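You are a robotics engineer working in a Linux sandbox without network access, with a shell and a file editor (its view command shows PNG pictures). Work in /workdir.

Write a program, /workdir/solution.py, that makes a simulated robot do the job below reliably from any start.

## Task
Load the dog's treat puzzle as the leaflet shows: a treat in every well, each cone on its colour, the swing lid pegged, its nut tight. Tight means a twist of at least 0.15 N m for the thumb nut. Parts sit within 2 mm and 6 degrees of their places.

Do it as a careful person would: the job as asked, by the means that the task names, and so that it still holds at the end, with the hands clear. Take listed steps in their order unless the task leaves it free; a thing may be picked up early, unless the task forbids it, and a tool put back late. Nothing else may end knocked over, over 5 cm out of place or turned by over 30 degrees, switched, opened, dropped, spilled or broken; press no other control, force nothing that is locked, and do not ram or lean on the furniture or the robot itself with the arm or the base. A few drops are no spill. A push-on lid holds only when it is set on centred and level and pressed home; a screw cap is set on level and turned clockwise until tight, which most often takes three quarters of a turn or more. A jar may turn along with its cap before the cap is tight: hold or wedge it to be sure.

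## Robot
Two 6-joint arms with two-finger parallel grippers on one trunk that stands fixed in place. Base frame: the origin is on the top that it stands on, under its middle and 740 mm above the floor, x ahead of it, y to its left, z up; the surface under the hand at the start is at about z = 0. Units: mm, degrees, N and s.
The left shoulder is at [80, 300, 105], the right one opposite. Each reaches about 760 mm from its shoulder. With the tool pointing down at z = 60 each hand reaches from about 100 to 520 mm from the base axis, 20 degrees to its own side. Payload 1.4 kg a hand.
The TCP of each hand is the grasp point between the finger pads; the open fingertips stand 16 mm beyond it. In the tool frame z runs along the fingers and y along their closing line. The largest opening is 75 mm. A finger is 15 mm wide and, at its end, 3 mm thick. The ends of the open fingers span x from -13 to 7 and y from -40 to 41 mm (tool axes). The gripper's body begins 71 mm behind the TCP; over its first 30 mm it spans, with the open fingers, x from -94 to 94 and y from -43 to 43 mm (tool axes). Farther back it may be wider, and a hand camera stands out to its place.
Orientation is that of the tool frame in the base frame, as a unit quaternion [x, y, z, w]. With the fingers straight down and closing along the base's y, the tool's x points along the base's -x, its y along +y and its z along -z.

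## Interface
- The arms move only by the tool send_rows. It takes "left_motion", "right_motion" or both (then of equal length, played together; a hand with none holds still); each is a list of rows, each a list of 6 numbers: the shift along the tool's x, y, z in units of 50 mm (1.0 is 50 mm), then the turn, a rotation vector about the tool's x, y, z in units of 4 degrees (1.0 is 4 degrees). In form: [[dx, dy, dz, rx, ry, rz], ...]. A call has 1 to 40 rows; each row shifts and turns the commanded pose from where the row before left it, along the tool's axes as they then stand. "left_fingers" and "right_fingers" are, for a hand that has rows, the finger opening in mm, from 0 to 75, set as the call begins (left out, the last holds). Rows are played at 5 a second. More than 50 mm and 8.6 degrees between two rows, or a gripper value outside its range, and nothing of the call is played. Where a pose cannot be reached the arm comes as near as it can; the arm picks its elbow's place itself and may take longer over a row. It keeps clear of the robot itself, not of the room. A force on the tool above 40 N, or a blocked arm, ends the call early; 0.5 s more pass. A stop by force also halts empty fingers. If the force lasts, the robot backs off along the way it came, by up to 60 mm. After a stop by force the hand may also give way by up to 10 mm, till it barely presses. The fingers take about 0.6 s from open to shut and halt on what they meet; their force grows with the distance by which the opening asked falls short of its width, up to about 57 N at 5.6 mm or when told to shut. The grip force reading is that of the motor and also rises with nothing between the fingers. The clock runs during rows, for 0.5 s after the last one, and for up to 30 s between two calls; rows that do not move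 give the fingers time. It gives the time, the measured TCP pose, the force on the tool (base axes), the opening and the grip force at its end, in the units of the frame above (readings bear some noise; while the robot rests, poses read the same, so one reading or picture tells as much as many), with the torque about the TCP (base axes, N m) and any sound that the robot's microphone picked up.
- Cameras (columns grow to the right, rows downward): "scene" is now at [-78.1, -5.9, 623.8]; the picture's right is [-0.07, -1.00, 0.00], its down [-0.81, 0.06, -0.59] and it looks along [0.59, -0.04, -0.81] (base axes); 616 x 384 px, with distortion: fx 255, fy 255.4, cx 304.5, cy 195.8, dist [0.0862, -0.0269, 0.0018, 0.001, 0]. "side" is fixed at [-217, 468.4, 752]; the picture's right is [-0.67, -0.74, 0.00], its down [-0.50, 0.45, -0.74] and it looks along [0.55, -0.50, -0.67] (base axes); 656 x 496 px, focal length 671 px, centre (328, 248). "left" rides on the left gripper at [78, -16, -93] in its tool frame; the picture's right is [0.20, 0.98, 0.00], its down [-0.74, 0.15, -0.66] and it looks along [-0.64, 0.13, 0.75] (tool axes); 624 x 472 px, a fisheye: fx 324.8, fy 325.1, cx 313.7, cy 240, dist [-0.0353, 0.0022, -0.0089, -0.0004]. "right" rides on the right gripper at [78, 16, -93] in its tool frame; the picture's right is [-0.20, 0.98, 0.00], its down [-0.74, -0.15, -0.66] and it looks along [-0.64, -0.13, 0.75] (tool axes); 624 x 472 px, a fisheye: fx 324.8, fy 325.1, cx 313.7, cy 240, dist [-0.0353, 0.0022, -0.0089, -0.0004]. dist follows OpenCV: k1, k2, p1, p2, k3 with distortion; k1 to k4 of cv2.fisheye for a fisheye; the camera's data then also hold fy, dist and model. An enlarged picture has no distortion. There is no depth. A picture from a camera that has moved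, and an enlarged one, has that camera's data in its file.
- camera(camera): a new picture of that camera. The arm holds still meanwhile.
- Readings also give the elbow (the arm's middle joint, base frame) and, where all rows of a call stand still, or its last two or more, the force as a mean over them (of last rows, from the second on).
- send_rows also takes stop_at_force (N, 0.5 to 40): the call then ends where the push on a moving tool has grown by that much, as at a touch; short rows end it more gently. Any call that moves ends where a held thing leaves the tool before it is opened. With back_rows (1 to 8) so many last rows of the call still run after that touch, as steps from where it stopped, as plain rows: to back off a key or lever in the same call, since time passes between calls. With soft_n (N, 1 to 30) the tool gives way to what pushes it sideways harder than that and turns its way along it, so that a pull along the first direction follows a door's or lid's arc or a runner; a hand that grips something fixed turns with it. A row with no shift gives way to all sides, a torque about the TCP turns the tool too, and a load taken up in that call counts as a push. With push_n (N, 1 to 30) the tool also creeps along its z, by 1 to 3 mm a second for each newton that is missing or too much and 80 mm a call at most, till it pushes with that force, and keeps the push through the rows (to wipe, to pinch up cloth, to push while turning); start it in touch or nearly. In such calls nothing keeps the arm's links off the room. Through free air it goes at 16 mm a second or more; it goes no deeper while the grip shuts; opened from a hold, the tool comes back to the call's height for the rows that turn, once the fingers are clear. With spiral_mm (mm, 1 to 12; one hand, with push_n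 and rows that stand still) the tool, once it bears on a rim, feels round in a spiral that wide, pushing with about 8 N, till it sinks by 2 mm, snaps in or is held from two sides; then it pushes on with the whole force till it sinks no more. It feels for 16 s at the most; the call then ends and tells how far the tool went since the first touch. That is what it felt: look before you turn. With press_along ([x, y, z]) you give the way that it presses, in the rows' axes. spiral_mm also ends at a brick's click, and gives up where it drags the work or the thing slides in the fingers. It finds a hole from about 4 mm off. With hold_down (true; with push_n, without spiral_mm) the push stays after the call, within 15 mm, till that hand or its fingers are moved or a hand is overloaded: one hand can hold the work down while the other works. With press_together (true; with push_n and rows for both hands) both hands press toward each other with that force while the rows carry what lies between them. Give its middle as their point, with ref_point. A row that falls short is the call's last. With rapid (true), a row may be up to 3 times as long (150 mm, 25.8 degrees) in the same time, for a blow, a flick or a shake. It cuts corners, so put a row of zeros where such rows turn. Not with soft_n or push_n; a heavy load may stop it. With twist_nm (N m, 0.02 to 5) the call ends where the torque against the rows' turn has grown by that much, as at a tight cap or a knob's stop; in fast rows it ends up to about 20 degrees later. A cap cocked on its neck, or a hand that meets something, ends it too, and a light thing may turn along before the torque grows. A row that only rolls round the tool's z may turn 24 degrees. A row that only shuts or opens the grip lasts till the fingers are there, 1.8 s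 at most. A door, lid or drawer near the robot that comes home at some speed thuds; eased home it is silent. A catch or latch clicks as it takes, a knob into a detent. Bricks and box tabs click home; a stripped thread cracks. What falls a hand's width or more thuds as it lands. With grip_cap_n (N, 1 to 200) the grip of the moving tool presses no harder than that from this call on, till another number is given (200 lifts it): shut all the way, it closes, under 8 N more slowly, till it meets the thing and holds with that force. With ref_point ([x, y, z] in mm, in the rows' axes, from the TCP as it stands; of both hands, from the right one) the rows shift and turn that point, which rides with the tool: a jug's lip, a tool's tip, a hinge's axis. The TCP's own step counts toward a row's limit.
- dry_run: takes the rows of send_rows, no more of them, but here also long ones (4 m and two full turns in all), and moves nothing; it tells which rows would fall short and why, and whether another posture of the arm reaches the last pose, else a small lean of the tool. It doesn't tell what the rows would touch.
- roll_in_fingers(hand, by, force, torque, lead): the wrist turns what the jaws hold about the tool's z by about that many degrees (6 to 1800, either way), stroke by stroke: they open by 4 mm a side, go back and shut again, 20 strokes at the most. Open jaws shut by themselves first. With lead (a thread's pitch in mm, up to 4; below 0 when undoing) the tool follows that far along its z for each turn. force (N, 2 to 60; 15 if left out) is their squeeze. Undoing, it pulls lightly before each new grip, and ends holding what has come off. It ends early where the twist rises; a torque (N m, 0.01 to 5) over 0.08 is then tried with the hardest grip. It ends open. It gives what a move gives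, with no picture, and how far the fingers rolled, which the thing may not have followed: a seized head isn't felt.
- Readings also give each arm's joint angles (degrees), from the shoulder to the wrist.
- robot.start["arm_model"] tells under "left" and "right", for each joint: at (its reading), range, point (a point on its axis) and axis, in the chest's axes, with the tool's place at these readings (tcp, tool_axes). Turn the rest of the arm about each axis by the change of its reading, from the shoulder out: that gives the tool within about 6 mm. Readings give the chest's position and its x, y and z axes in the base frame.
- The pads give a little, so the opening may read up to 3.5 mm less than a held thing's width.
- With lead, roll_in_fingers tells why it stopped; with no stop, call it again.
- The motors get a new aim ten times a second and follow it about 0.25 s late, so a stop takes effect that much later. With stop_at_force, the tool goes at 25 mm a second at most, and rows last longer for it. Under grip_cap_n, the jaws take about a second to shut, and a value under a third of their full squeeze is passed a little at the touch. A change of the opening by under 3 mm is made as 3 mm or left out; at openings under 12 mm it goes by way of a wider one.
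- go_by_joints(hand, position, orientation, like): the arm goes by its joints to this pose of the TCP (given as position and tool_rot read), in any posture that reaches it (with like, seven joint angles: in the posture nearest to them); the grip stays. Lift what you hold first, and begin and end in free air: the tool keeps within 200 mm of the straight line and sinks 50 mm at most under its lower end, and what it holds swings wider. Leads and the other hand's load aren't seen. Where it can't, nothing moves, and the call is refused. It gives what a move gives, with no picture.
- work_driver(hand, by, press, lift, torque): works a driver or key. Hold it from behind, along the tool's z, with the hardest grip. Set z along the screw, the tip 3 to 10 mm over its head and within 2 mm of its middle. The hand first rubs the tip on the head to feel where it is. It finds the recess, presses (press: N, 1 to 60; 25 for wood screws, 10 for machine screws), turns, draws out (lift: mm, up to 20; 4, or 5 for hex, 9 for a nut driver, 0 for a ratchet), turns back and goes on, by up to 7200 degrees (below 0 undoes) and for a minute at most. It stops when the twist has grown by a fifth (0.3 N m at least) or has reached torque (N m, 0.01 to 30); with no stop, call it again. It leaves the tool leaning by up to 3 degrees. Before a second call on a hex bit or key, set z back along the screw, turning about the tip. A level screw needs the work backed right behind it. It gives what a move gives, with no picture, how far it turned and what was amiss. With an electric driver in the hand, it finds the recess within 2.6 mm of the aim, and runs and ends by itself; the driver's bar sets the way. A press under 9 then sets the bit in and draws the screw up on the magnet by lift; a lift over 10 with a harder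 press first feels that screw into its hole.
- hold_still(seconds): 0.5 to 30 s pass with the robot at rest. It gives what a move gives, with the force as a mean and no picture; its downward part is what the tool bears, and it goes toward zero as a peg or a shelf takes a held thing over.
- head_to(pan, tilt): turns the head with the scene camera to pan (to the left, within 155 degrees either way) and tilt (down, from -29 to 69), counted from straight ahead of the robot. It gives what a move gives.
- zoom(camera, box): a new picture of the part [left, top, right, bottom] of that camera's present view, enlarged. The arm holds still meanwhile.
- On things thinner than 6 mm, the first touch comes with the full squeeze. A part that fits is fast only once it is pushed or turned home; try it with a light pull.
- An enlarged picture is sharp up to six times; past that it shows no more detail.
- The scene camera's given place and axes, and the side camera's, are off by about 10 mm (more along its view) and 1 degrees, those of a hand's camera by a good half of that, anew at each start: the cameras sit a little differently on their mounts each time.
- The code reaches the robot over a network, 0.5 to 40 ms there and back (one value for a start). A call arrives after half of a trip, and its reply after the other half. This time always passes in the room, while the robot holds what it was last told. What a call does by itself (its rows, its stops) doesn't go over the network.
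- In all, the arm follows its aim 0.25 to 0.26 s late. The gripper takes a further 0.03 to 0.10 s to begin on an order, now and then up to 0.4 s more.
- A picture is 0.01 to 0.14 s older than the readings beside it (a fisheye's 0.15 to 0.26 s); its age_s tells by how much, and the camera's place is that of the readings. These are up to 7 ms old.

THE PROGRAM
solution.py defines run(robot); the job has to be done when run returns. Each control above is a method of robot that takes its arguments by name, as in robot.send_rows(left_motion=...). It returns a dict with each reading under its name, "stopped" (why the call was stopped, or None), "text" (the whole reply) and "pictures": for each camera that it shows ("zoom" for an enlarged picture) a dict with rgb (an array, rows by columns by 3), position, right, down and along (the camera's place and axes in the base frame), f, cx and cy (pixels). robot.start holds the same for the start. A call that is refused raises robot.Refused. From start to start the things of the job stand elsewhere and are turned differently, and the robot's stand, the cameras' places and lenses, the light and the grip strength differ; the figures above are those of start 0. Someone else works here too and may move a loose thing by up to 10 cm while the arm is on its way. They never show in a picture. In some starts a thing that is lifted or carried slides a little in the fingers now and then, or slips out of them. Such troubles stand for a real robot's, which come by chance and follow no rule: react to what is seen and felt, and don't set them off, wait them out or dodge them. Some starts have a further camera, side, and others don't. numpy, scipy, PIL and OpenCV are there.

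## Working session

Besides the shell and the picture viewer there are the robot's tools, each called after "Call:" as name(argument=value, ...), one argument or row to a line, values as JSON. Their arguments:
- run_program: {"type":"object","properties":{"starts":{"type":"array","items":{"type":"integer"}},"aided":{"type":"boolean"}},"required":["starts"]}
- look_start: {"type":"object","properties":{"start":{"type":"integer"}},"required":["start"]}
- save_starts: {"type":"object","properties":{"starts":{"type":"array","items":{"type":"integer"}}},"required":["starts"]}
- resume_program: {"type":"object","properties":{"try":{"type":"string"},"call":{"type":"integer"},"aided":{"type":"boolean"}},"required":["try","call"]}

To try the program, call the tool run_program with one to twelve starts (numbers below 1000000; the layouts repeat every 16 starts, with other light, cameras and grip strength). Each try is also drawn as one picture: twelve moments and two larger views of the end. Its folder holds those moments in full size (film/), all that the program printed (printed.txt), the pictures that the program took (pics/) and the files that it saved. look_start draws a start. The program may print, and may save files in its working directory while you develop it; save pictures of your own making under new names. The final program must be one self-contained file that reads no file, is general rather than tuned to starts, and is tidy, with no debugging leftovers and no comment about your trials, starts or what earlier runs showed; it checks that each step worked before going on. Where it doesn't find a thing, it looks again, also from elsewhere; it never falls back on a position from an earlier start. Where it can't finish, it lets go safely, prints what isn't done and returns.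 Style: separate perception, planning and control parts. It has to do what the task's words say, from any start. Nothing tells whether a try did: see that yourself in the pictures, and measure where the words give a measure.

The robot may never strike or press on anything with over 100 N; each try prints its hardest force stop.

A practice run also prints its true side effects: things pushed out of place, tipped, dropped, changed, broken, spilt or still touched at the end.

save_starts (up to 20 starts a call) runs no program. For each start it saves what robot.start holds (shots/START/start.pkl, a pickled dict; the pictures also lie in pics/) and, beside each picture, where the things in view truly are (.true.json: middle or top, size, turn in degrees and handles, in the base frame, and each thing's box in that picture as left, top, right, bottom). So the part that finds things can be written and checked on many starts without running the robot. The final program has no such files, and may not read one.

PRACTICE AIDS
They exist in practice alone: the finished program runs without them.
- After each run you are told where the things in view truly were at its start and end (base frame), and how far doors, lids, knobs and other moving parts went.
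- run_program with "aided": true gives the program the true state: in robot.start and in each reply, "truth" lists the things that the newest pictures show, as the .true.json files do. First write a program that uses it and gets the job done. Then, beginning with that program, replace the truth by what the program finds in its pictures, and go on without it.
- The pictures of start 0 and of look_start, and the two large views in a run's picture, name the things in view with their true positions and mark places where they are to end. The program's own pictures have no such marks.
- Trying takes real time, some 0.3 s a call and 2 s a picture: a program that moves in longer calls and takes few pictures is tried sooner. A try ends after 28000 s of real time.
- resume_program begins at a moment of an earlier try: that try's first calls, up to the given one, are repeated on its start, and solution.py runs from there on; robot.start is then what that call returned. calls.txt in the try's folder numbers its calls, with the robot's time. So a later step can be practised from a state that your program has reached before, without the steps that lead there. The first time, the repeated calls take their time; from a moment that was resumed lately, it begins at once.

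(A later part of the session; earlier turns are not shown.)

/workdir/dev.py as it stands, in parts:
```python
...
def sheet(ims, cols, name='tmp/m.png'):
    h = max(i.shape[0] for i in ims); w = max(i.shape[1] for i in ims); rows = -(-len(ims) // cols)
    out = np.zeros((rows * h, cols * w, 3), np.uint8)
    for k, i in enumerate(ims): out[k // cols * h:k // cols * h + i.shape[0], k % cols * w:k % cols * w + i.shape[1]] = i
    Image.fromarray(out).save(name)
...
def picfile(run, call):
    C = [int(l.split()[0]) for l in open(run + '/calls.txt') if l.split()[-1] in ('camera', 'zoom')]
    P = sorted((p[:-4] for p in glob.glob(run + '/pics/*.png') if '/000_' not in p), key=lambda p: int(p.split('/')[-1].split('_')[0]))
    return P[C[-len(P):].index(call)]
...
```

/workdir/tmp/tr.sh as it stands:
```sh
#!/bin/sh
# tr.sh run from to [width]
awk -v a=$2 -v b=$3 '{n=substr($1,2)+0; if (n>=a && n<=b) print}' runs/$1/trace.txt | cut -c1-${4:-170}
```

Call:
run_program(
  starts=[32,34,35,39,40,41,42,43,44,45,46,47],
)

```text
start 32: the program ran to its end; ended at 1243 s after 724 calls; force stops 0; side effects: none; picture: runs/032_start32/film.png
truly, at the start (base frame, mm): puzzle board middle [373.0, -61.0, 33.0], turned 75.0 degrees; round dog treat middle [276.0, 318.0, 12.0], turned -85.0 degrees; round dog treat middle [176.0, 90.0, 8.0], turned 75.0 degrees; round dog treat middle [258.0, 191.0, 12.0], turned 173.0 degrees; round dog treat middle [347.0, 158.0, 12.0], turned -3.0 degrees; round dog treat middle [353.0, 327.0, 12.0], turned 6.0 degrees; red hiding cone middle [412.0, 329.0, 24.0], turned -85.0 degrees; yellow hiding cone middle [367.0, 262.0, 24.0], turned -87.0 degrees; green hiding cone middle [444.0, 267.0, 24.0], turned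 -180.0 degrees; swing lid middle [404.0, -368.0, 10.0], turned -96.0 degrees; spacer ring middle [343.0, -281.0, 9.0], turned -96.0 degrees; locking peg middle [297.0, -377.0, 25.0], turned -96.0 degrees; locking peg middle [290.0, -438.0, 25.0], turned -96.0 degrees; thumb nut middle [263.0, -272.0, 15.0], turned 110.0 degrees; treat puzzle parts tray middle [357.0, 244.0, 6.0], turned -85.0 degrees; treat puzzle parts tray middle [344.0, -362.0, 9.0], turned -96.0 degrees
truly, at the end (base frame, mm): puzzle board middle [373.0, -61.0, 33.0], turned 75.0 degrees; round dog treat middle [325.0, -98.0, 17.0], turned -27.0 degrees; round dog treat middle [391.0, -144.0, 17.0], turned 27.0 degrees; round dog treat middle [411.0, -71.0, 17.0], turned 32.0 degrees; round dog treat middle [432.0, 1.0, 17.0], turned -125.0 degrees; round dog treat middle [350.0, -6.0, 17.0], turned 31.0 degrees; red hiding cone middle [392.0, -144.0, 45.0], turned 165.0 degrees; yellow hiding cone middle [411.0, -72.0, 45.0], turned 137.0 degrees; green hiding cone middle [431.0, 2.0, 45.0], turned 1.0 degrees; swing lid middle [338.0, -51.0, 38.0], turned 75.0 degrees; spacer ring middle [338.0, -51.0, 48.0], turned -62.0 degrees; locking peg middle [362.0, 36.0, 40.0], turned -139.0 degrees; locking peg middle [315.0, -138.0, 40.0], turned -32.0 degrees; thumb nut middle [338.0, -51.0, 63.0], turned 110.0 degrees; teal t-shirt middle [184.0, 546.0, 46.0], its own corners (two of the hem, then the upper outer ends) [[141.0, 448.0, 2.0], [160.0, 480.0, 1.0], [224.0, 450.0, 30.0], [209.0, 450.0, 4.0]], the middle of its top edge [205.0, 605.0, 79.0], 13% lying open; treat puzzle parts tray middle [344.0, -362.0, 9.0], turned -96.0 degrees
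The puzzle is loaded.

start 34: the program ran to its end; ended at 1251 s after 701 calls; force stops 0; side effects: none; picture: runs/032_start34/film.png
truly, at the start (base frame, mm): puzzle board middle [366.0, -10.0, 33.0], turned 101.0 degrees; round dog treat middle [441.0, 381.0, 12.0], turned -88.0 degrees; round dog treat middle [220.0, 348.0, 8.0], turned -95.0 degrees; round dog treat middle [254.0, 173.0, 12.0], turned -127.0 degrees; round dog treat middle [290.0, 239.0, 12.0], turned -58.0 degrees; round dog treat middle [433.0, 182.0, 12.0], turned 166.0 degrees; red hiding cone middle [346.0, 377.0, 24.0], turned -17.0 degrees; yellow hiding cone middle [402.0, 277.0, 24.0], turned 112.0 degrees; green hiding cone middle [365.0, 179.0, 24.0], turned -33.0 degrees; swing lid middle [408.0, -311.0, 10.0], turned -90.0 degrees; spacer ring middle [338.0, -230.0, 9.0], turned -90.0 degrees; locking peg middle [302.0, -330.0, 25.0], turned -90.0 degrees; locking peg middle [302.0, -392.0, 25.0], turned -90.0 degrees; thumb nut middle [153.0, -168.0, 11.0], turned -159.0 degrees; treat puzzle parts tray middle [351.0, 279.0, 6.0], turned -92.0 degrees; treat puzzle parts tray middle [348.0, -310.0, 9.0], turned -90.0 degrees
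truly, at the end (base frame, mm): puzzle board middle [365.0, -9.0, 33.0], turned 100.0 degrees; round dog treat middle [338.0, -63.0, 17.0], turned -127.0 degrees; round dog treat middle [417.0, -75.0, 17.0], turned 3.0 degrees; round dog treat middle [405.0, -1.0, 17.0], turned 166.0 degrees; round dog treat middle [320.0, 32.0, 17.0], turned -87.0 degrees; round dog treat middle [391.0, 72.0, 17.0], turned 155.0 degrees; red hiding cone middle [418.0, -75.0, 45.0], turned -111.0 degrees; yellow hiding cone middle [404.0, -2.0, 45.0], turned -27.0 degrees; green hiding cone middle [392.0, 72.0, 45.0], turned -32.0 degrees; swing lid middle [330.0, -15.0, 38.0], turned 100.0 degrees; spacer ring middle [330.0, -15.0, 48.0], turned -131.0 degrees; locking peg middle [314.0, 74.0, 40.0], turned -120.0 degrees; locking peg middle [346.0, -103.0, 40.0], turned -44.0 degrees; thumb nut middle [330.0, -15.0, 63.0], turned -131.0 degrees; teal t-shirt middle [184.0, 596.0, 46.0], its own corners (two of the hem, then the upper outer ends) [[141.0, 498.0, 2.0], [160.0, 530.0, 1.0], [224.0, 500.0, 30.0], [209.0, 500.0, 4.0]], the middle of its top edge [205.0, 655.0, 79.0], 13% lying open; treat puzzle parts tray middle [348.0, -310.0, 9.0], turned -90.0 degrees
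The puzzle is loaded.

start 35: the program ran to its end; ended at 1050 s after 633 calls; force stops 0; side effects: none; picture: runs/032_start35/film.png
truly, at the start (base frame, mm): puzzle board middle [370.0, 92.0, 33.0], turned -90.0 degrees; round dog treat middle [314.0, 455.0, 12.0], turned 101.0 degrees; round dog treat middle [175.0, 371.0, 8.0], turned 159.0 degrees; round dog treat middle [215.0, 431.0, 8.0], turned 146.0 degrees; round dog treat middle [318.0, 394.0, 12.0], turned 158.0 degrees; round dog treat middle [344.0, 327.0, 12.0], turned 167.0 degrees; red hiding cone middle [389.0, 493.0, 24.0], turned 4.0 degrees; yellow hiding cone middle [395.0, 423.0, 24.0], turned -128.0 degrees; green hiding cone middle [445.0, 290.0, 24.0], turned -13.0 degrees; swing lid middle [414.0, -181.0, 10.0], turned -89.0 degrees; spacer ring middle [343.0, -103.0, 9.0], turned -89.0 degrees; locking peg middle [310.0, -203.0, 25.0], turned -89.0 degrees; locking peg middle [311.0, -265.0, 25.0], turned -89.0 degrees; thumb nut middle [202.0, -60.0, 11.0], turned -51.0 degrees; treat puzzle parts tray middle [354.0, -182.0, 9.0], turned -89.0 degrees; teal t-shirt middle [184.0, 696.0, 46.0], its own corners (two of the hem, then the upper outer ends) [[141.0, 598.0, 2.0], [160.0, 630.0, 1.0], [224.0, 600.0, 30.0], [209.0, 600.0, 4.0]], the middle of its top edge [205.0, 755.0, 79.0], 13% lying open
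truly, at the end (base frame, mm): puzzle board middle [370.0, 92.0, 33.0], turned -90.0 degrees; round dog treat middle [330.0, 17.0, 17.0], turned 67.0 degrees; round dog treat middle [405.0, 141.0, 17.0], turned -11.0 degrees; round dog treat middle [406.0, 45.0, 17.0], turned 13.0 degrees; round dog treat middle [329.0, 92.0, 17.0], turned 126.0 degrees; round dog treat middle [329.0, 167.0, 17.0], turned 134.0 degrees; red hiding cone middle [330.0, 167.0, 45.0], turned -39.0 degrees; yellow hiding cone middle [329.0, 92.0, 45.0], turned -167.0 degrees; green hiding cone middle [330.0, 17.0, 45.0], turned -11.0 degrees; swing lid middle [406.0, 93.0, 38.0], turned -90.0 degrees; spacer ring middle [406.0, 92.0, 48.0], turned -41.0 degrees; locking peg middle [406.0, 182.0, 40.0], turned -90.0 degrees; locking peg middle [407.0, 3.0, 40.0], turned -44.0 degrees; thumb nut middle [406.0, 93.0, 63.0], turned -142.0 degrees; teal t-shirt middle [184.0, 696.0, 46.0], its own corners (two of the hem, then the upper outer ends) [[141.0, 598.0, 2.0], [160.0, 630.0, 1.0], [224.0, 600.0, 30.0], [209.0, 600.0, 4.0]], the middle of its top edge [205.0, 755.0, 79.0], 13% lying open; treat puzzle parts tray middle [350.0, 385.0, 6.0], turned -90.0 degrees
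The puzzle is loaded.

start 39: the program ran to its end; ended at 1035 s after 749 calls; force stops 0; side effects: none; picture: runs/032_start39/film.png
truly, at the start (base frame, mm): puzzle board middle [297.0, -55.0, 33.0], turned 7.0 degrees; round dog treat middle [275.0, 365.0, 12.0], turned -90.0 degrees; round dog treat middle [272.0, 142.0, 8.0], turned -140.0 degrees; round dog treat middle [224.0, 141.0, 8.0], turned -61.0 degrees; round dog treat middle [320.0, 179.0, 12.0], turned -55.0 degrees; round dog treat middle [453.0, 351.0, 12.0], turned -57.0 degrees; red hiding cone middle [334.0, 351.0, 24.0], turned 140.0 degrees; yellow hiding cone middle [432.0, 282.0, 24.0], turned 76.0 degrees; green hiding cone middle [446.0, 189.0, 24.0], turned -129.0 degrees; swing lid middle [410.0, -305.0, 10.0], turned -90.0 degrees; spacer ring middle [340.0, -225.0, 9.0], turned -90.0 degrees; locking peg middle [305.0, -325.0, 25.0], turned -90.0 degrees; locking peg middle [305.0, -387.0, 25.0], turned -90.0 degrees; thumb nut middle [142.0, -218.0, 11.0], turned -105.0 degrees; treat puzzle parts tray middle [350.0, 285.0, 6.0], turned -90.0 degrees; treat puzzle parts tray middle [350.0, -305.0, 9.0], turned -90.0 degrees
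truly, at the end (base frame, mm): puzzle board middle [297.0, -55.0, 33.0], turned 7.0 degrees; round dog treat middle [245.0, -24.0, 17.0], turned -177.0 degrees; round dog treat middle [376.0, -86.0, 17.0], turned -146.0 degrees; round dog treat middle [340.0, -13.0, 17.0], turned -76.0 degrees; round dog treat middle [226.0, -104.0, 17.0], turned 33.0 degrees; round dog treat middle [302.0, -94.0, 17.0], turned -161.0 degrees; red hiding cone middle [334.0, 351.0, 24.0], turned 140.0 degrees; yellow hiding cone middle [433.0, 283.0, 24.0], turned 76.0 degrees; green hiding cone middle [440.0, 205.0, 24.0], turned -104.0 degrees; swing lid middle [410.0, -305.0, 10.0], turned -90.0 degrees; spacer ring middle [340.0, -225.0, 9.0], turned -90.0 degrees; locking peg middle [305.0, -325.0, 25.0], turned -90.0 degrees; locking peg middle [305.0, -387.0, 25.0], turned -90.0 degrees; thumb nut middle [142.0, -218.0, 11.0], turned -105.0 degrees; teal t-shirt middle [184.0, 596.0, 46.0], its own corners (two of the hem, then the upper outer ends) [[141.0, 498.0, 2.0], [160.0, 530.0, 1.0], [224.0, 500.0, 30.0], [209.0, 500.0, 4.0]], the middle of its top edge [205.0, 655.0, 79.0], 13% lying open; treat puzzle parts tray middle [350.0, -305.0, 9.0], turned -90.0 degrees
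Giving up: the treat is not where it was seen.
Not done: treat not in its place, swing lid not in its place, peg not in its place, peg not in its place, spacer not in its place, thumb nut not in its place, red cone not in its place, yellow cone not in its place, green cone not in its place.

start 40: the program ran to its end; ended at 934 s after 693 calls; force stops 0; side effects: none; picture: runs/032_start40/film.png
truly, at the start (base frame, mm): puzzle board middle [239.0, -91.0, 33.0], turned -162.0 degrees; round dog treat middle [291.0, 235.0, 12.0], turned 11.0 degrees; round dog treat middle [78.0, 159.0, 8.0], turned 65.0 degrees; round dog treat middle [9.0, 224.0, 8.0], turned -172.0 degrees; round dog treat middle [433.0, 192.0, 8.0], turned -158.0 degrees; round dog treat middle [288.0, 195.0, 12.0], turned -90.0 degrees; red hiding cone middle [385.0, 306.0, 24.0], turned 71.0 degrees; yellow hiding cone middle [355.0, 199.0, 24.0], turned -158.0 degrees; green hiding cone middle [246.0, 148.0, 24.0], turned 90.0 degrees; swing lid middle [360.0, -355.0, 10.0], turned -90.0 degrees; spacer ring middle [290.0, -275.0, 9.0], turned -90.0 degrees; locking peg middle [255.0, -375.0, 25.0], turned -90.0 degrees; locking peg middle [255.0, -437.0, 25.0], turned -90.0 degrees; thumb nut middle [200.0, -334.0, 15.0], turned 99.0 degrees; treat puzzle parts tray middle [300.0, 235.0, 6.0], turned -90.0 degrees; treat puzzle parts tray middle [300.0, -355.0, 9.0], turned -90.0 degrees
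truly, at the end (base frame, mm): puzzle board middle [239.0, -91.0, 33.0], turned -162.0 degrees; round dog treat middle [298.0, -29.0, 17.0], turned -91.0 degrees; round dog treat middle [154.0, -75.0, 17.0], turned 34.0 degrees; round dog treat middle [9.0, 224.0, 8.0], turned -172.0 degrees; round dog treat middle [203.0, -139.0, 17.0], turned -124.0 degrees; round dog treat middle [226.0, -52.0, 17.0], turned -131.0 degrees; red hiding cone middle [385.0, 306.0, 24.0], turned 71.0 degrees; yellow hiding cone middle [355.0, 199.0, 24.0], turned -159.0 degrees; green hiding cone middle [246.0, 148.0, 24.0], turned 90.0 degrees; swing lid middle [360.0, -355.0, 10.0], turned -90.0 degrees; spacer ring middle [290.0, -275.0, 9.0], turned -90.0 degrees; locking peg middle [255.0, -375.0, 25.0], turned -90.0 degrees; locking peg middle [255.0, -437.0, 25.0], turned -90.0 degrees; thumb nut middle [200.0, -334.0, 15.0], turned 99.0 degrees; teal t-shirt middle [134.0, 546.0, 46.0], its own corners (two of the hem, then the upper outer ends) [[91.0, 448.0, 2.0], [110.0, 480.0, 1.0], [174.0, 450.0, 30.0], [159.0, 450.0, 4.0]], the middle of its top edge [155.0, 605.0, 79.0], 13% lying open; treat puzzle parts tray middle [300.0, -355.0, 9.0], turned -90.0 degrees
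Giving up: the treat is not where it was seen.
Not done: treat not in its place, swing lid not in its place, peg not in its place, peg not in its place, spacer not in its place, thumb nut not in its place, red cone not in its place, yellow cone not in its place, green cone not in its place.

start 41: the program ran to its end; ended at 1106 s after 651 calls; force stops 0; side effects: none; picture: runs/032_start41/film.png
truly, at the start (base frame, mm): puzzle board middle [264.0, -82.0, 33.0], turned -14.0 degrees; round dog treat middle [303.0, 215.0, 12.0], turned 20.0 degrees; round dog treat middle [119.0, 133.0, 8.0], turned -127.0 degrees; round dog treat middle [208.0, 89.0, 8.0], turned -50.0 degrees; round dog treat middle [306.0, 349.0, 12.0], turned 139.0 degrees; round dog treat middle [278.0, 121.0, 12.0], turned -148.0 degrees; red hiding cone middle [380.0, 306.0, 24.0], turned 62.0 degrees; yellow hiding cone middle [362.0, 235.0, 24.0], turned -90.0 degrees; green hiding cone middle [362.0, 144.0, 24.0], turned -124.0 degrees; swing lid middle [349.0, -359.0, 10.0], turned -93.0 degrees; spacer ring middle [284.0, -275.0, 9.0], turned -93.0 degrees; locking peg middle [243.0, -373.0, 25.0], turned -93.0 degrees; locking peg middle [240.0, -435.0, 25.0], turned -93.0 degrees; thumb nut middle [219.0, -268.0, 15.0], turned -145.0 degrees; treat puzzle parts tray middle [300.0, 235.0, 6.0], turned -90.0 degrees; treat puzzle parts tray middle [290.0, -356.0, 9.0], turned -93.0 degrees
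truly, at the end (base frame, mm): puzzle board middle [264.0, -81.0, 33.0], turned -15.0 degrees; round dog treat middle [320.0, -58.0, 17.0], turned -114.0 degrees; round dog treat middle [227.0, -32.0, 17.0], turned -140.0 degrees; round dog treat middle [180.0, -102.0, 17.0], turned -85.0 degrees; round dog treat middle [326.0, -140.0, 17.0], turned -132.0 degrees; red hiding cone middle [180.0, -100.0, 45.0], turned -14.0 degrees; yellow hiding cone middle [254.0, -120.0, 45.0], turned -30.0 degrees; green hiding cone middle [326.0, -140.0, 45.0], turned -173.0 degrees; swing lid middle [273.0, -46.0, 38.0], turned -15.0 degrees; spacer ring middle [273.0, -46.0, 48.0], turned -153.0 degrees; locking peg middle [360.0, -70.0, 40.0], turned 60.0 degrees; locking peg middle [186.0, -23.0, 40.0], turned -44.0 degrees; thumb nut middle [273.0, -46.0, 63.0], turned -115.0 degrees; teal t-shirt middle [134.0, 546.0, 46.0], its own corners (two of the hem, then the upper outer ends) [[91.0, 448.0, 2.0], [110.0, 480.0, 1.0], [174.0, 450.0, 30.0], [159.0, 450.0, 4.0]], the middle of its top edge [155.0, 605.0, 79.0], 13% lying open; treat puzzle parts tray middle [290.0, -356.0, 9.0], turned -93.0 degrees; treat puzzle parts tray middle [300.0, 235.0, 6.0], turned -90.0 degrees
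The puzzle is loaded.

start 42: the program ran to its end; ended at 809 s after 650 calls; force stops 0; side effects: none; picture: runs/032_start42/film.png
truly, at the start (base frame, mm): puzzle board middle [354.0, 47.0, 33.0], turned -172.0 degrees; round dog treat middle [259.0, 490.0, 12.0], turned -156.0 degrees; round dog treat middle [182.0, 404.0, 8.0], turned -118.0 degrees; round dog treat middle [265.0, 394.0, 12.0], turned -117.0 degrees; round dog treat middle [306.0, 471.0, 12.0], turned 50.0 degrees; round dog treat middle [485.0, 416.0, 8.0], turned -56.0 degrees; red hiding cone middle [445.0, 483.0, 24.0], turned -173.0 degrees; yellow hiding cone middle [342.0, 290.0, 24.0], turned -19.0 degrees; green hiding cone middle [428.0, 277.0, 24.0], turned 64.0 degrees; swing lid middle [421.0, -210.0, 10.0], turned -95.0 degrees; spacer ring middle [359.0, -124.0, 9.0], turned -95.0 degrees; locking peg middle [315.0, -220.0, 25.0], turned -95.0 degrees; locking peg middle [310.0, -282.0, 25.0], turned -95.0 degrees; thumb nut middle [117.0, -120.0, 11.0], turned -165.0 degrees; treat puzzle parts tray middle [362.0, -205.0, 9.0], turned -95.0 degrees; teal t-shirt middle [184.0, 696.0, 46.0], its own corners (two of the hem, then the upper outer ends) [[141.0, 598.0, 2.0], [160.0, 630.0, 1.0], [224.0, 600.0, 30.0], [209.0, 600.0, 4.0]], the middle of its top edge [205.0, 755.0, 79.0], 13% lying open
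truly, at the end (base frame, mm): puzzle board middle [354.0, 47.0, 33.0], turned -172.0 degrees; round dog treat middle [311.0, 5.0, 17.0], turned 130.0 degrees; round dog treat middle [124.0, 361.0, 8.0], turned -117.0 degrees; round dog treat middle [348.0, 87.0, 17.0], turned 149.0 degrees; round dog treat middle [274.0, 77.0, 17.0], turned -25.0 degrees; round dog treat middle [422.0, 97.0, 17.0], turned -160.0 degrees; red hiding cone middle [445.0, 483.0, 24.0], turned -173.0 degrees; yellow hiding cone middle [342.0, 290.0, 24.0], turned -20.0 degrees; green hiding cone middle [428.0, 277.0, 24.0], turned 64.0 degrees; swing lid middle [421.0, -210.0, 10.0], turned -95.0 degrees; spacer ring middle [359.0, -124.0, 9.0], turned -95.0 degrees; locking peg middle [315.0, -220.0, 25.0], turned -95.0 degrees; locking peg middle [310.0, -282.0, 25.0], turned -95.0 degrees; thumb nut middle [117.0, -120.0, 11.0], turned -165.0 degrees; teal t-shirt middle [184.0, 696.0, 46.0], its own corners (two of the hem, then the upper outer ends) [[141.0, 598.0, 2.0], [160.0, 630.0, 1.0], [224.0, 600.0, 30.0], [209.0, 600.0, 4.0]], the middle of its top edge [205.0, 755.0, 79.0], 13% lying open; treat puzzle parts tray middle [350.0, 385.0, 6.0], turned -90.0 degrees
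Giving up: no treat is in sight and in reach.
Not done: treat not in its place, swing lid not in its place, peg not in its place, peg not in its place, spacer not in its place, thumb nut not in its place, red cone not in its place, yellow cone not in its place, green cone not in its place.

start 43: the program ran to its end; ended at 1070 s after 649 calls; force stops 0; side effects: none; picture: runs/032_start43/film.png
truly, at the start (base frame, mm): puzzle board middle [271.0, -5.0, 33.0], turned 78.0 degrees; round dog treat middle [300.0, 221.0, 12.0], turned 151.0 degrees; round dog treat middle [141.0, 333.0, 8.0], turned -135.0 degrees; round dog treat middle [113.0, 205.0, 8.0], turned -94.0 degrees; round dog treat middle [448.0, 394.0, 12.0], turned 53.0 degrees; round dog treat middle [349.0, 228.0, 12.0], turned 81.0 degrees; red hiding cone middle [364.0, 394.0, 24.0], turned 30.0 degrees; yellow hiding cone middle [412.0, 285.0, 24.0], turned -90.0 degrees; green hiding cone middle [440.0, 225.0, 24.0], turned -80.0 degrees; swing lid middle [412.0, -314.0, 10.0], turned -93.0 degrees; spacer ring middle [347.0, -230.0, 9.0], turned -93.0 degrees; locking peg middle [306.0, -328.0, 25.0], turned -93.0 degrees; locking peg middle [302.0, -390.0, 25.0], turned -93.0 degrees; thumb nut middle [183.0, -248.0, 11.0], turned -168.0 degrees; treat puzzle parts tray middle [350.0, 285.0, 6.0], turned -90.0 degrees; treat puzzle parts tray middle [352.0, -311.0, 9.0], turned -93.0 degrees
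truly, at the end (base frame, mm): puzzle board middle [270.0, -4.0, 33.0], turned 78.0 degrees; round dog treat middle [324.0, 61.0, 17.0], turned 124.0 degrees; round dog treat middle [294.0, -85.0, 17.0], turned -143.0 degrees; round dog treat middle [309.0, -13.0, 17.0], turned -49.0 degrees; round dog treat middle [225.0, -44.0, 17.0], turned 40.0 degrees; round dog treat middle [245.0, 50.0, 17.0], turned 41.0 degrees; red hiding cone middle [293.0, -86.0, 45.0], turned 69.0 degrees; yellow hiding cone middle [309.0, -12.0, 45.0], turned -86.0 degrees; green hiding cone middle [325.0, 61.0, 45.0], turned -103.0 degrees; swing lid middle [235.0, 3.0, 38.0], turned -102.0 degrees; spacer ring middle [235.0, 4.0, 48.0], turned -68.0 degrees; locking peg middle [254.0, 91.0, 40.0], turned -135.0 degrees; locking peg middle [217.0, -85.0, 40.0], turned -12.0 degrees; thumb nut middle [235.0, 3.0, 63.0], turned 157.0 degrees; teal t-shirt middle [184.0, 596.0, 46.0], its own corners (two of the hem, then the upper outer ends) [[141.0, 498.0, 2.0], [160.0, 530.0, 1.0], [224.0, 500.0, 30.0], [209.0, 500.0, 4.0]], the middle of its top edge [205.0, 655.0, 79.0], 13% lying open; treat puzzle parts tray middle [352.0, -311.0, 9.0], turned -93.0 degrees
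The puzzle is loaded.

start 44: the program ran to its end; ended at 1219 s after 718 calls; force stops 0; side effects: none; picture: runs/032_start44/film.png
truly, at the start (base frame, mm): puzzle board middle [357.0, 187.0, 33.0], turned 68.0 degrees; round dog treat middle [268.0, 593.0, 12.0], turned 22.0 degrees; round dog treat middle [94.0, 488.0, 8.0], turned 155.0 degrees; round dog treat middle [255.0, 383.0, 12.0], turned 45.0 degrees; round dog treat middle [330.0, 569.0, 12.0], turned 139.0 degrees; round dog treat middle [335.0, 485.0, 12.0], turned -167.0 degrees; red hiding cone middle [407.0, 568.0, 24.0], turned -89.0 degrees; yellow hiding cone middle [318.0, 400.0, 24.0], turned -19.0 degrees; green hiding cone middle [394.0, 394.0, 24.0], turned -99.0 degrees; swing lid middle [410.0, -105.0, 10.0], turned -90.0 degrees; spacer ring middle [340.0, -25.0, 9.0], turned -90.0 degrees; locking peg middle [305.0, -125.0, 25.0], turned -90.0 degrees; locking peg middle [305.0, -187.0, 25.0], turned -90.0 degrees; thumb nut middle [253.0, -73.0, 15.0], turned 13.0 degrees; treat puzzle parts tray middle [347.0, 486.0, 6.0], turned -89.0 degrees; treat puzzle parts tray middle [350.0, -105.0, 9.0], turned -90.0 degrees
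truly, at the end (base frame, mm): puzzle board middle [357.0, 187.0, 33.0], turned 69.0 degrees; round dog treat middle [367.0, 103.0, 17.0], turned -87.0 degrees; round dog treat middle [306.0, 156.0, 17.0], turned 37.0 degrees; round dog treat middle [394.0, 173.0, 17.0], turned 6.0 degrees; round dog treat middle [421.0, 242.0, 17.0], turned 78.0 degrees; round dog treat middle [341.0, 245.0, 17.0], turned 138.0 degrees; red hiding cone middle [366.0, 103.0, 45.0], turned -24.0 degrees; yellow hiding cone middle [394.0, 172.0, 45.0], turned -69.0 degrees; green hiding cone middle [422.0, 243.0, 45.0], turned -159.0 degrees; swing lid middle [323.0, 201.0, 38.0], turned -111.0 degrees; spacer ring middle [324.0, 201.0, 48.0], turned 9.0 degrees; locking peg middle [291.0, 117.0, 40.0], turned 133.0 degrees; locking peg middle [356.0, 284.0, 40.0], turned -30.0 degrees; thumb nut middle [323.0, 200.0, 63.0], turned -27.0 degrees; treat puzzle parts tray middle [347.0, 486.0, 6.0], turned -89.0 degrees; teal t-shirt middle [184.0, 796.0, 46.0], its own corners (two of the hem, then the upper outer ends) [[141.0, 698.0, 2.0], [160.0, 730.0, 1.0], [224.0, 700.0, 30.0], [209.0, 700.0, 4.0]], the middle of its top edge [205.0, 855.0, 79.0], 13% lying open
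The puzzle is loaded.

start 45: the program ran to its end; ended at 1516 s after 925 calls; force stops 0; side effects: none; picture: runs/032_start45/film.png
truly, at the start (base frame, mm): puzzle board middle [346.0, -93.0, 33.0], turned -17.0 degrees; round dog treat middle [336.0, 176.0, 12.0], turned 2.0 degrees; round dog treat middle [264.0, 134.0, 12.0], turned 77.0 degrees; round dog treat middle [167.0, 89.0, 8.0], turned 18.0 degrees; round dog treat middle [342.0, 235.0, 12.0], turned -159.0 degrees; round dog treat middle [379.0, 142.0, 12.0], turned 136.0 degrees; red hiding cone middle [368.0, 337.0, 24.0], turned -113.0 degrees; yellow hiding cone middle [421.0, 222.0, 24.0], turned -56.0 degrees; green hiding cone middle [438.0, 154.0, 24.0], turned -10.0 degrees; swing lid middle [422.0, -355.0, 10.0], turned -92.0 degrees; spacer ring middle [355.0, -273.0, 9.0], turned -92.0 degrees; locking peg middle [317.0, -372.0, 25.0], turned -92.0 degrees; locking peg middle [315.0, -434.0, 25.0], turned -92.0 degrees; thumb nut middle [147.0, -270.0, 11.0], turned -151.0 degrees; treat puzzle parts tray middle [350.0, 235.0, 6.0], turned -90.0 degrees; treat puzzle parts tray middle [362.0, -353.0, 9.0], turned -92.0 degrees
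truly, at the end (base frame, mm): puzzle board middle [345.0, -93.0, 33.0], turned -17.0 degrees; round dog treat middle [406.0, -154.0, 17.0], turned -50.0 degrees; round dog treat middle [262.0, -111.0, 17.0], turned -16.0 degrees; round dog treat middle [401.0, -72.0, 17.0], turned 154.0 degrees; round dog treat middle [310.0, -44.0, 17.0], turned 40.0 degrees; red hiding cone middle [262.0, -111.0, 45.0], turned -148.0 degrees; yellow hiding cone middle [333.0, -131.0, 45.0], turned -128.0 degrees; green hiding cone middle [406.0, -153.0, 45.0], turned -86.0 degrees; swing lid middle [356.0, -58.0, 38.0], turned -17.0 degrees; spacer ring middle [355.0, -59.0, 48.0], turned -148.0 degrees; locking peg middle [269.0, -33.0, 40.0], turned -60.0 degrees; locking peg middle [442.0, -84.0, 40.0], turned 76.0 degrees; thumb nut middle [356.0, -59.0, 63.0], turned 113.0 degrees; teal t-shirt middle [184.0, 546.0, 46.0], its own corners (two of the hem, then the upper outer ends) [[141.0, 448.0, 2.0], [160.0, 480.0, 1.0], [224.0, 450.0, 30.0], [209.0, 450.0, 4.0]], the middle of its top edge [205.0, 605.0, 79.0], 13% lying open; treat puzzle parts tray middle [362.0, -353.0, 9.0], turned -92.0 degrees; treat puzzle parts tray middle [350.0, 235.0, 6.0], turned -90.0 degrees
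The puzzle is loaded.

start 46: the program ran to its end; ended at 1314 s after 770 calls; force stops 0; side effects: none; picture: runs/032_start46/film.png
truly, at the start (base frame, mm): puzzle board middle [349.0, 41.0, 33.0], turned 107.0 degrees; round dog treat middle [323.0, 234.0, 12.0], turned 33.0 degrees; round dog treat middle [149.0, 408.0, 8.0], turned -62.0 degrees; round dog treat middle [258.0, 399.0, 12.0], turned 116.0 degrees; round dog treat middle [337.0, 346.0, 12.0], turned 139.0 degrees; round dog treat middle [323.0, 390.0, 12.0], turned 177.0 degrees; red hiding cone middle [400.0, 405.0, 24.0], turned 114.0 degrees; yellow hiding cone middle [362.0, 288.0, 24.0], turned -4.0 degrees; green hiding cone middle [437.0, 268.0, 24.0], turned 101.0 degrees; swing lid middle [410.0, -255.0, 10.0], turned -90.0 degrees; spacer ring middle [340.0, -175.0, 9.0], turned -90.0 degrees; locking peg middle [305.0, -275.0, 25.0], turned -90.0 degrees; locking peg middle [305.0, -337.0, 25.0], turned -90.0 degrees; thumb nut middle [274.0, -148.0, 15.0], turned 102.0 degrees; treat puzzle parts tray middle [350.0, 335.0, 6.0], turned -90.0 degrees; treat puzzle parts tray middle [350.0, -255.0, 9.0], turned -90.0 degrees
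truly, at the end (base frame, mm): puzzle board middle [350.0, 41.0, 33.0], turned 108.0 degrees; round dog treat middle [329.0, -16.0, 17.0], turned 100.0 degrees; round dog treat middle [411.0, -19.0, 17.0], turned -86.0 degrees; round dog treat middle [365.0, 125.0, 17.0], turned 73.0 degrees; round dog treat middle [387.0, 53.0, 17.0], turned 134.0 degrees; round dog treat middle [300.0, 76.0, 17.0], turned 123.0 degrees; red hiding cone middle [411.0, -18.0, 45.0], turned -44.0 degrees; yellow hiding cone middle [388.0, 53.0, 45.0], turned 24.0 degrees; green hiding cone middle [365.0, 124.0, 45.0], turned 75.0 degrees; swing lid middle [315.0, 30.0, 38.0], turned -73.0 degrees; spacer ring middle [316.0, 30.0, 48.0], turned -69.0 degrees; locking peg middle [288.0, 115.0, 40.0], turned -55.0 degrees; locking peg middle [343.0, -55.0, 40.0], turned 19.0 degrees; thumb nut middle [315.0, 30.0, 63.0], turned 59.0 degrees; teal t-shirt middle [184.0, 646.0, 46.0], its own corners (two of the hem, then the upper outer ends) [[141.0, 548.0, 2.0], [160.0, 580.0, 1.0], [224.0, 550.0, 30.0], [209.0, 550.0, 4.0]], the middle of its top edge [205.0, 705.0, 79.0], 13% lying open; treat puzzle parts tray middle [350.0, 335.0, 6.0], turned -90.0 degrees
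The puzzle is loaded.

start 47: the program ran to its end; ended at 939 s after 682 calls; force stops 0; side effects: none; picture: runs/032_start47/film.png
truly, at the start (base frame, mm): puzzle board middle [305.0, 11.0, 33.0], turned 93.0 degrees; round dog treat middle [353.0, 340.0, 12.0], turned -176.0 degrees; round dog treat middle [126.0, 350.0, 8.0], turned 57.0 degrees; round dog treat middle [133.0, 249.0, 8.0], turned 159.0 degrees; round dog treat middle [339.0, 395.0, 12.0], turned 65.0 degrees; round dog treat middle [365.0, 276.0, 12.0], turned -70.0 degrees; red hiding cone middle [426.0, 387.0, 24.0], turned -81.0 degrees; yellow hiding cone middle [426.0, 301.0, 24.0], turned -110.0 degrees; green hiding cone middle [451.0, 209.0, 24.0], turned 37.0 degrees; swing lid middle [419.0, -296.0, 10.0], turned -89.0 degrees; spacer ring middle [348.0, -217.0, 9.0], turned -89.0 degrees; locking peg middle [314.0, -318.0, 25.0], turned -89.0 degrees; locking peg middle [316.0, -380.0, 25.0], turned -89.0 degrees; thumb nut middle [171.0, -217.0, 11.0], turned 32.0 degrees; treat puzzle parts tray middle [359.0, 285.0, 6.0], turned -88.0 degrees; treat puzzle parts tray middle [359.0, -297.0, 9.0], turned -89.0 degrees
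truly, at the end (base frame, mm): puzzle board middle [305.0, 11.0, 33.0], turned 93.0 degrees; round dog treat middle [341.0, 87.0, 17.0], turned 136.0 degrees; round dog treat middle [126.0, 350.0, 8.0], turned 57.0 degrees; round dog treat middle [345.0, 13.0, 17.0], turned 4.0 degrees; round dog treat middle [270.0, -39.0, 17.0], turned -25.0 degrees; round dog treat middle [266.0, 58.0, 17.0], turned -113.0 degrees; red hiding cone middle [426.0, 387.0, 24.0], turned -81.0 degrees; yellow hiding cone middle [426.0, 301.0, 24.0], turned -110.0 degrees; green hiding cone middle [451.0, 209.0, 24.0], turned 37.0 degrees; swing lid middle [419.0, -296.0, 10.0], turned -89.0 degrees; spacer ring middle [348.0, -217.0, 9.0], turned -89.0 degrees; locking peg middle [314.0, -318.0, 25.0], turned -89.0 degrees; locking peg middle [316.0, -380.0, 25.0], turned -89.0 degrees; thumb nut middle [171.0, -217.0, 11.0], turned 32.0 degrees; teal t-shirt middle [184.0, 596.0, 46.0], its own corners (two of the hem, then the upper outer ends) [[141.0, 498.0, 2.0], [160.0, 530.0, 1.0], [224.0, 500.0, 30.0], [209.0, 500.0, 4.0]], the middle of its top edge [205.0, 655.0, 79.0], 13% lying open; treat puzzle parts tray middle [359.0, -297.0, 9.0], turned -89.0 degrees
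Giving up: no treat is in sight and in reach.
Not done: treat not in its place, swing lid not in its place, peg not in its place, peg not in its place, spacer not in its place, thumb nut not in its place, red cone not in its place, yellow cone not in its place, green cone not in its place.
```

```bash
cd /workdir; export PYTHONPATH=.:$PYTHONPATH; for s in 39 40; do echo "--- $s"; grep -e SETBACK -e well_is -e SOUND -e "====" -e "survey" -e "search" -e dry_run runs/032_start$s/trace.txt | sed 's/\(red\|yellow\|green\) cone([^)]*)//g; s/\(peg\|spacer\|swing lid\|thumb nut\)([^)]*)//g' | tr -s ' ' | cut -c1-190 | head -42; done
```

```text
--- 39
[63 119s] survey treat(256,142|0.0) treat(208,141|0.0) treat(304,178|0.0) treat(261,365|0.0) treat(439,349|0.0) 
[63 119s] plan_move ==== left treat from [260.7 364.8 4. ] to (-48.0, 36.0) cost 0.3
[104 178s] well_is_filled 0.48 0.000 off [-0.9 1.6]
[104 178s] plan_move ==== left treat from [207.5 141.2 0. ] to (48.0, 36.0) cost 0.4
[136 218s] well_is_filled 0.49 0.000 off [-0.1 1.4]
[136 218s] plan_move ==== left treat from [304. 177.9 4. ] to (-75.0, -40.0) cost 0.6
[167 258s] well_is_filled 0.45 0.000 off [-1.6 0.5]
[167 258s] plan_move ==== left treat from [438.8 348.9 4. ] to (0.0, -40.0) cost 1.1
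[202 310s] well_is_filled 0.47 0.000 off [-0.2 1.4]
[202 310s] plan_move ==== right treat from [255.6 141.8 0. ] to (75.0, -40.0) cost 1.9
[219 354s] SETBACK the treat has slipped out of the fingers
[229 360s] survey treat(257,133|0.0) 
[229 360s] plan_move ==== right treat from [256.9 133. 0. ] to (75.0, -40.0) cost 0.7
[266 414s] well_is_filled 0.14 0.000 off [-2.7 0.8]
[266 414s] SETBACK the treat does not sit in its place
[276 421s] survey treat(346,-85|4.1) 
[279 428s] well_is_filled 0.11 0.000 off [-0.8 2.4]
[311 471s] search treat(345,-85|4.0) treat(401,-407|1.0)
[311 471s] plan_move ==== right treat from [345.3 -85.4 32. ] to (75.0, -40.0) cost 12.7
[314 479s] SETBACK the treat is not where it was seen
[326 487s] survey treat(345,-85|4.0) 
[329 494s] well_is_filled 0.10 0.000 off [ 1.2 -0.8]
[361 537s] search treat(358,-85|4.0) treat(401,-406|1.2)
[361 537s] SETBACK no treat is in sight and in reach
[371 540s] survey treat(346,-85|4.1) 
[374 547s] well_is_filled 0.12 0.000 off [1.2 0.1]
[406 591s] search treat(345,-85|4.0) treat(400,-409|1.3) 
[406 591s] plan_move ==== left treat from [345.3 -85.4 32. ] to (75.0, -40.0) cost 16.7
[418 614s] SETBACK the left arm was stopped: out of reach
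[432 628s] survey treat(345,-85|4.0) 
[435 635s] well_is_filled 0.10 0.000 off [ 1.8 -0.5]
[467 678s] search treat(357,-86|4.0) treat(389,-406|1.1) 
[467 678s] SETBACK no treat is in sight and in reach
[477 681s] survey treat(346,-85|4.1) 
[480 688s] well_is_filled 0.11 0.000 off [4. 3.4]
[512 732s] search treat(357,-86|4.1) treat(400,-408|1.0) 
[512 732s] SETBACK no treat is in sight and in reach
[522 735s] survey treat(345,-85|4.0) 
[525 742s] well_is_filled 0.10 0.000 off [ 1.4 -0.2]
[557 786s] search treat(357,-86|4.0) treat(401,-405|1.2)
[557 786s] SETBACK no treat is in sight and in reach
[567 789s] survey treat(345,-85|4.0) 
--- 40
[62 116s] survey treat(291,238|0.0) treat(288,198|0.0) treat(79,161|0.0) treat(9,226|0.0) treat(436,195|0.9) 
[62 116s] plan_move ==== left treat from [ 78.6 161.3 0. ] to (75.0, -40.0) cost 0.3
[113 199s] well_is_filled 0.49 0.000 off [-1.2 1. ]
[113 199s] plan_move ==== left treat from [288. 198. 4.] to (0.0, -40.0) cost 0.4
[146 243s] well_is_filled 0.49 0.000 off [-1. 1.4]
[146 243s] plan_move ==== left treat from [290.6 237.6 4. ] to (-75.0, -40.0) cost 0.5
[179 286s] well_is_filled 0.46 0.000 off [-0.2 1.5]
[179 286s] plan_move ==== left treat from [435.9 195.4 0. ] to (48.0, 36.0) cost 3.5
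[209 326s] well_is_filled 0.51 0.000 off [-0.9 0.1]
[209 326s] plan_move ==== left treat from [ 8.7 225.7 0. ] to (-48.0, 36.0) cost 18.7
[210 326s] dry_run | left hand would fall short: row 24, 25, 26 (row 24: the arm would meet the robot's body; short by 5.0 mm and 2.0 degrees; no clear posture reaches the last pose from her
[211 326s] dry_run | left hand would fall short: row 22, 23, 24 (row 22: the arm would meet the robot's body; short by 5.0 mm and 2.0 degrees; no clear posture reaches the last pose from her
[212 326s] dry_run | left hand would fall short: row 24, 25 (row 24: the arm would meet the robot's body; short by 19.0 mm and 8.0 degrees; no clear posture reaches the last pose from here)
[213 326s] dry_run | left hand would fall short: row 25, 26 (row 25: the arm would meet the robot's body; short by 19.0 mm and 8.0 degrees; no clear posture reaches the last pose from here)
[214 326s] dry_run | left hand would fall short: row 21, 22, 23 (row 21: the arm would meet the robot's body; short by 5.0 mm and 2.0 degrees; no clear posture reaches the last pose from her
[215 326s] dry_run | left hand would fall short: row 25, 26 (row 25: the arm would meet the robot's body; short by 21.0 mm and 9.0 degrees; no clear posture reaches the last pose from here)
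[216 326s] dry_run | left hand would fall short: row 22, 23, 24 (row 22: the arm would meet the robot's body; short by 18.0 mm and 9.0 degrees; no clear posture reaches the last pose from he
[216 326s] SETBACK the left arm has no way to take the treat
[226 338s] survey treat(9,226|0.0) 
[226 338s] plan_move ==== left treat from [ 8.7 225.7 0. ] to (-48.0, 36.0) cost 22.7
[227 338s] dry_run | left hand would fall short: row 20, 21, 22 (row 20: the arm would meet the robot's body; short by 4.0 mm and 2.0 degrees; no clear posture reaches the last pose from her
[228 338s] dry_run | left hand would fall short: row 22, 23, 24 (row 22: the arm would meet the robot's body; short by 6.0 mm and 3.0 degrees; no clear posture reaches the last pose from her
[229 338s] dry_run | left hand would fall short: row 21, 22, 23 (row 21: the arm would meet the robot's body; short by 4.0 mm and 2.0 degrees; no clear posture reaches the last pose from her
[230 338s] dry_run | left hand would fall short: row 21, 22 (row 21: the arm would meet the robot's body; short by 18.0 mm and 8.0 degrees; no clear posture reaches the last pose from here)
[231 338s] dry_run | left hand would fall short: row 24, 25 (row 24: the arm would meet the robot's body; short by 18.0 mm and 8.0 degrees; no clear posture reaches the last pose from here)
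[232 338s] dry_run | left hand would fall short: row 20, 21 (row 20: the arm would meet the robot's body; short by 20.0 mm and 8.0 degrees; no clear posture reaches the last pose from here)
[233 338s] dry_run | left hand would fall short: row 22, 23, 24 (row 22: the arm would meet the robot's body; short by 18.0 mm and 9.0 degrees; no clear posture reaches the last pose from he
[233 338s] SETBACK the left arm has no way to take the treat
[242 338s] survey treat(9,226|0.0) 
[242 338s] plan_move ==== left treat from [ 8.7 225.7 0. ] to (-48.0, 36.0) cost 26.7
[273 392s] search treat(9,226|0.0) 
[273 392s] plan_move ==== left treat from [ 8.7 225.7 0. ] to (-48.0, 36.0) cost 26.7
[275 400s] dry_run | left hand would fall short: row 19, 20, 21, 22 (row 19: the arm would meet the robot's body; short by 7.0 mm and 3.0 degrees; no clear posture reaches the last pose from
[276 400s] dry_run | left hand would fall short: row 22, 23, 24 (row 22: the arm would meet the robot's body; short by 20.0 mm and 10.0 degrees; no clear posture reaches the last pose from h
[277 400s] dry_run | left hand would fall short: row 20, 21, 22, 23 (row 20: the arm would meet the robot's body; short by 7.0 mm and 3.0 degrees; no clear posture reaches the last pose from
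[278 400s] dry_run | left hand would fall short: row 19, 20, 21, 22 (row 19: the arm would meet the robot's body; short by 5.0 mm and 2.0 degrees; no clear posture reaches the last pose from
[279 400s] dry_run | left hand would fall short: row 24, 25, 26 (row 24: the arm would meet the robot's body; short by 17.0 mm and 8.0 degrees; no clear posture reaches the last pose from he
[280 400s] dry_run | left hand would fall short: row 18, 19, 20, 21 (row 18: the arm would meet the robot's body; short by 10.0 mm and 8.0 degrees; no clear posture reaches the last pose fro
[281 400s] dry_run | left hand would fall short: row 22, 23, 24 (row 22: the arm would meet the robot's body; short by 20.0 mm and 10.0 degrees; no clear posture reaches the last pose from h
[281 400s] SETBACK the left arm has no way to take the treat
[290 400s] survey treat(9,226|0.0) 
[290 400s] plan_move ==== left treat from [ 8.7 225.7 0. ] to (-48.0, 36.0) cost 30.7
```

```bash
cd /workdir && export PYTHONPATH=.:$PYTHONPATH; for s in 42 47; do echo "--- $s"; grep -e SETBACK -e SOUND -e "====" -e "survey" -e "search" -e dry_run runs/032_start$s/trace.txt | sed 's/\(red\|yellow\|green\) cone([^)]*)//g; s/\(peg\|spacer\|swing lid\|thumb nut\)([^)]*)//g' | tr -s ' ' | cut -c1-150 | head -17; done; tmp/tr.sh 032_start39 202 230 130
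cat > tmp/t33.py <<'E'
exec(open('dev.py').read())
ims=[]
for a in sys.argv[1:]:
    r,c=a.split(':'); im=np.array(Image.open(picfile('runs/'+r,int(c))+'.png').convert('RGB')); s=500/max(im.shape[:2]); ims.append(cv2.resize(im,None,fx=s,fy=s,interpolation=cv2.INTER_AREA))
sheet(ims,3)
E
python3 tmp/t33.py 032_start39:266 032_start39:279 032_start39:329
```

```text
--- 42
[65 126s] survey treat(307,467|0.0) treat(266,390|0.0) treat(261,486|0.0) treat(183,401|0.0) treat(488,411|0.4) 
[65 126s] plan_move ==== left treat from [183. 400.7 0. ] to (75.0, -40.0) cost 0.3
[73 137s] SETBACK the treat is not where it was seen
[85 142s] survey treat(307,467|0.0) treat(266,390|0.0) treat(261,486|0.0) treat(488,411|0.4) 
[85 142s] plan_move ==== left treat from [307.4 466.7 4. ] to (75.0, -40.0) cost 0.3
[112 174s] plan_move ==== left treat from [265.7 390.2 4. ] to (0.0, -40.0) cost 0.4
[142 210s] plan_move ==== left treat from [260.6 486.2 4. ] to (48.0, 36.0) cost 0.5
[171 253s] plan_move ==== left treat from [488.2 411.1 0. ] to (-75.0, -40.0) cost 1.8
[235 338s] search 
[235 338s] SETBACK no treat is in sight and in reach
[245 341s] survey 
[276 384s] search 
[276 384s] SETBACK no treat is in sight and in reach
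[286 387s] survey 
[317 429s] search treat(120,346|3.9|L89) 
[317 429s] plan_move ==== left treat from [112.8 346.1 12.5] to (-48.0, 36.0) cost 39.7
[321 440s] SETBACK the treat is not where it was seen
--- 47
[61 116s] survey treat(132,245|0.0) treat(365,272|0.0) treat(352,336|0.0) treat(339,391|0.0) 
[61 116s] plan_move ==== left treat from [352.1 336.3 4. ] to (75.0, -40.0) cost 0.3
[88 150s] plan_move ==== left treat from [365. 271.6 4. ] to (48.0, 36.0) cost 0.3
[119 185s] plan_move ==== left treat from [338.5 391.1 4. ] to (-48.0, 36.0) cost 0.6
[150 229s] plan_move ==== left treat from [132. 245.5 0. ] to (0.0, -40.0) cost 11.0
[215 328s] search treat(437,-714|2.8) 
[215 328s] plan_move ==== right treat from [ 437.1 -713.8 0. ] to (-75.0, -40.0) cost 15.0
[218 340s] SETBACK the treat is not where it was seen
[228 343s] survey 
[259 391s] search treat(520,-559|4.1) 
[259 391s] plan_move ==== right treat from [ 520.2 -559.4 0. ] to (-75.0, -40.0) cost 15.7
[262 400s] SETBACK the treat is not where it was seen
[272 406s] survey 
[303 452s] search 
[303 452s] SETBACK no treat is in sight and in reach
[313 456s] survey 
[344 503s] search 
[202 310s] well_is_filled 0.47 0.000 off [-0.2  1.4]
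[202 310s] inspect True
[202 310s] plan_move ==== right treat from [255.6 141.8   0. ] to (75.0, -40.0) cost 1.9
[206 326s] locate_resting treat q=0.85/94/2 [-0.6  4.5  0.7  0.  -0.  -0. ] at [254.9 146.3   0.7] lean 0
[211 338s] settle [-0.1  0.6  0.9  0.3  0.1  0.1] trim [ 0.1  0.1 -0.8  0.2  0.2  0.4]
[212 338s] locate_resting treat q=0.96/107/1 [-0.8 -4.6  0.5  0.1 -0.   0. ] at [254.1 141.7   1.2] lean 0
[214 340s] lower left -0.5 [-0.2 -0.1]
[215 347s] grip width 27.5 hold [-0.3 -0.  20. ] tilt 0 q [ 72.  49.  55.  67.  88. -97.]
[219 354s] SETBACK the treat has slipped out of the fingers
[222 360s] locate_board q=0.89/729/1 [ 0.5 -0.1  0.2  0.   0.   0.1]
[229 360s] survey swing lid(389,-306|0.0) peg(283,-326|0.0) peg(282,-388|0.0) thumb nut(123,-219|0.0) treat(257,133|0.0) spacer(22
[229 360s] plan_move ==== right treat from [256.9 133.    0. ] to (75.0, -40.0) cost 0.7
```

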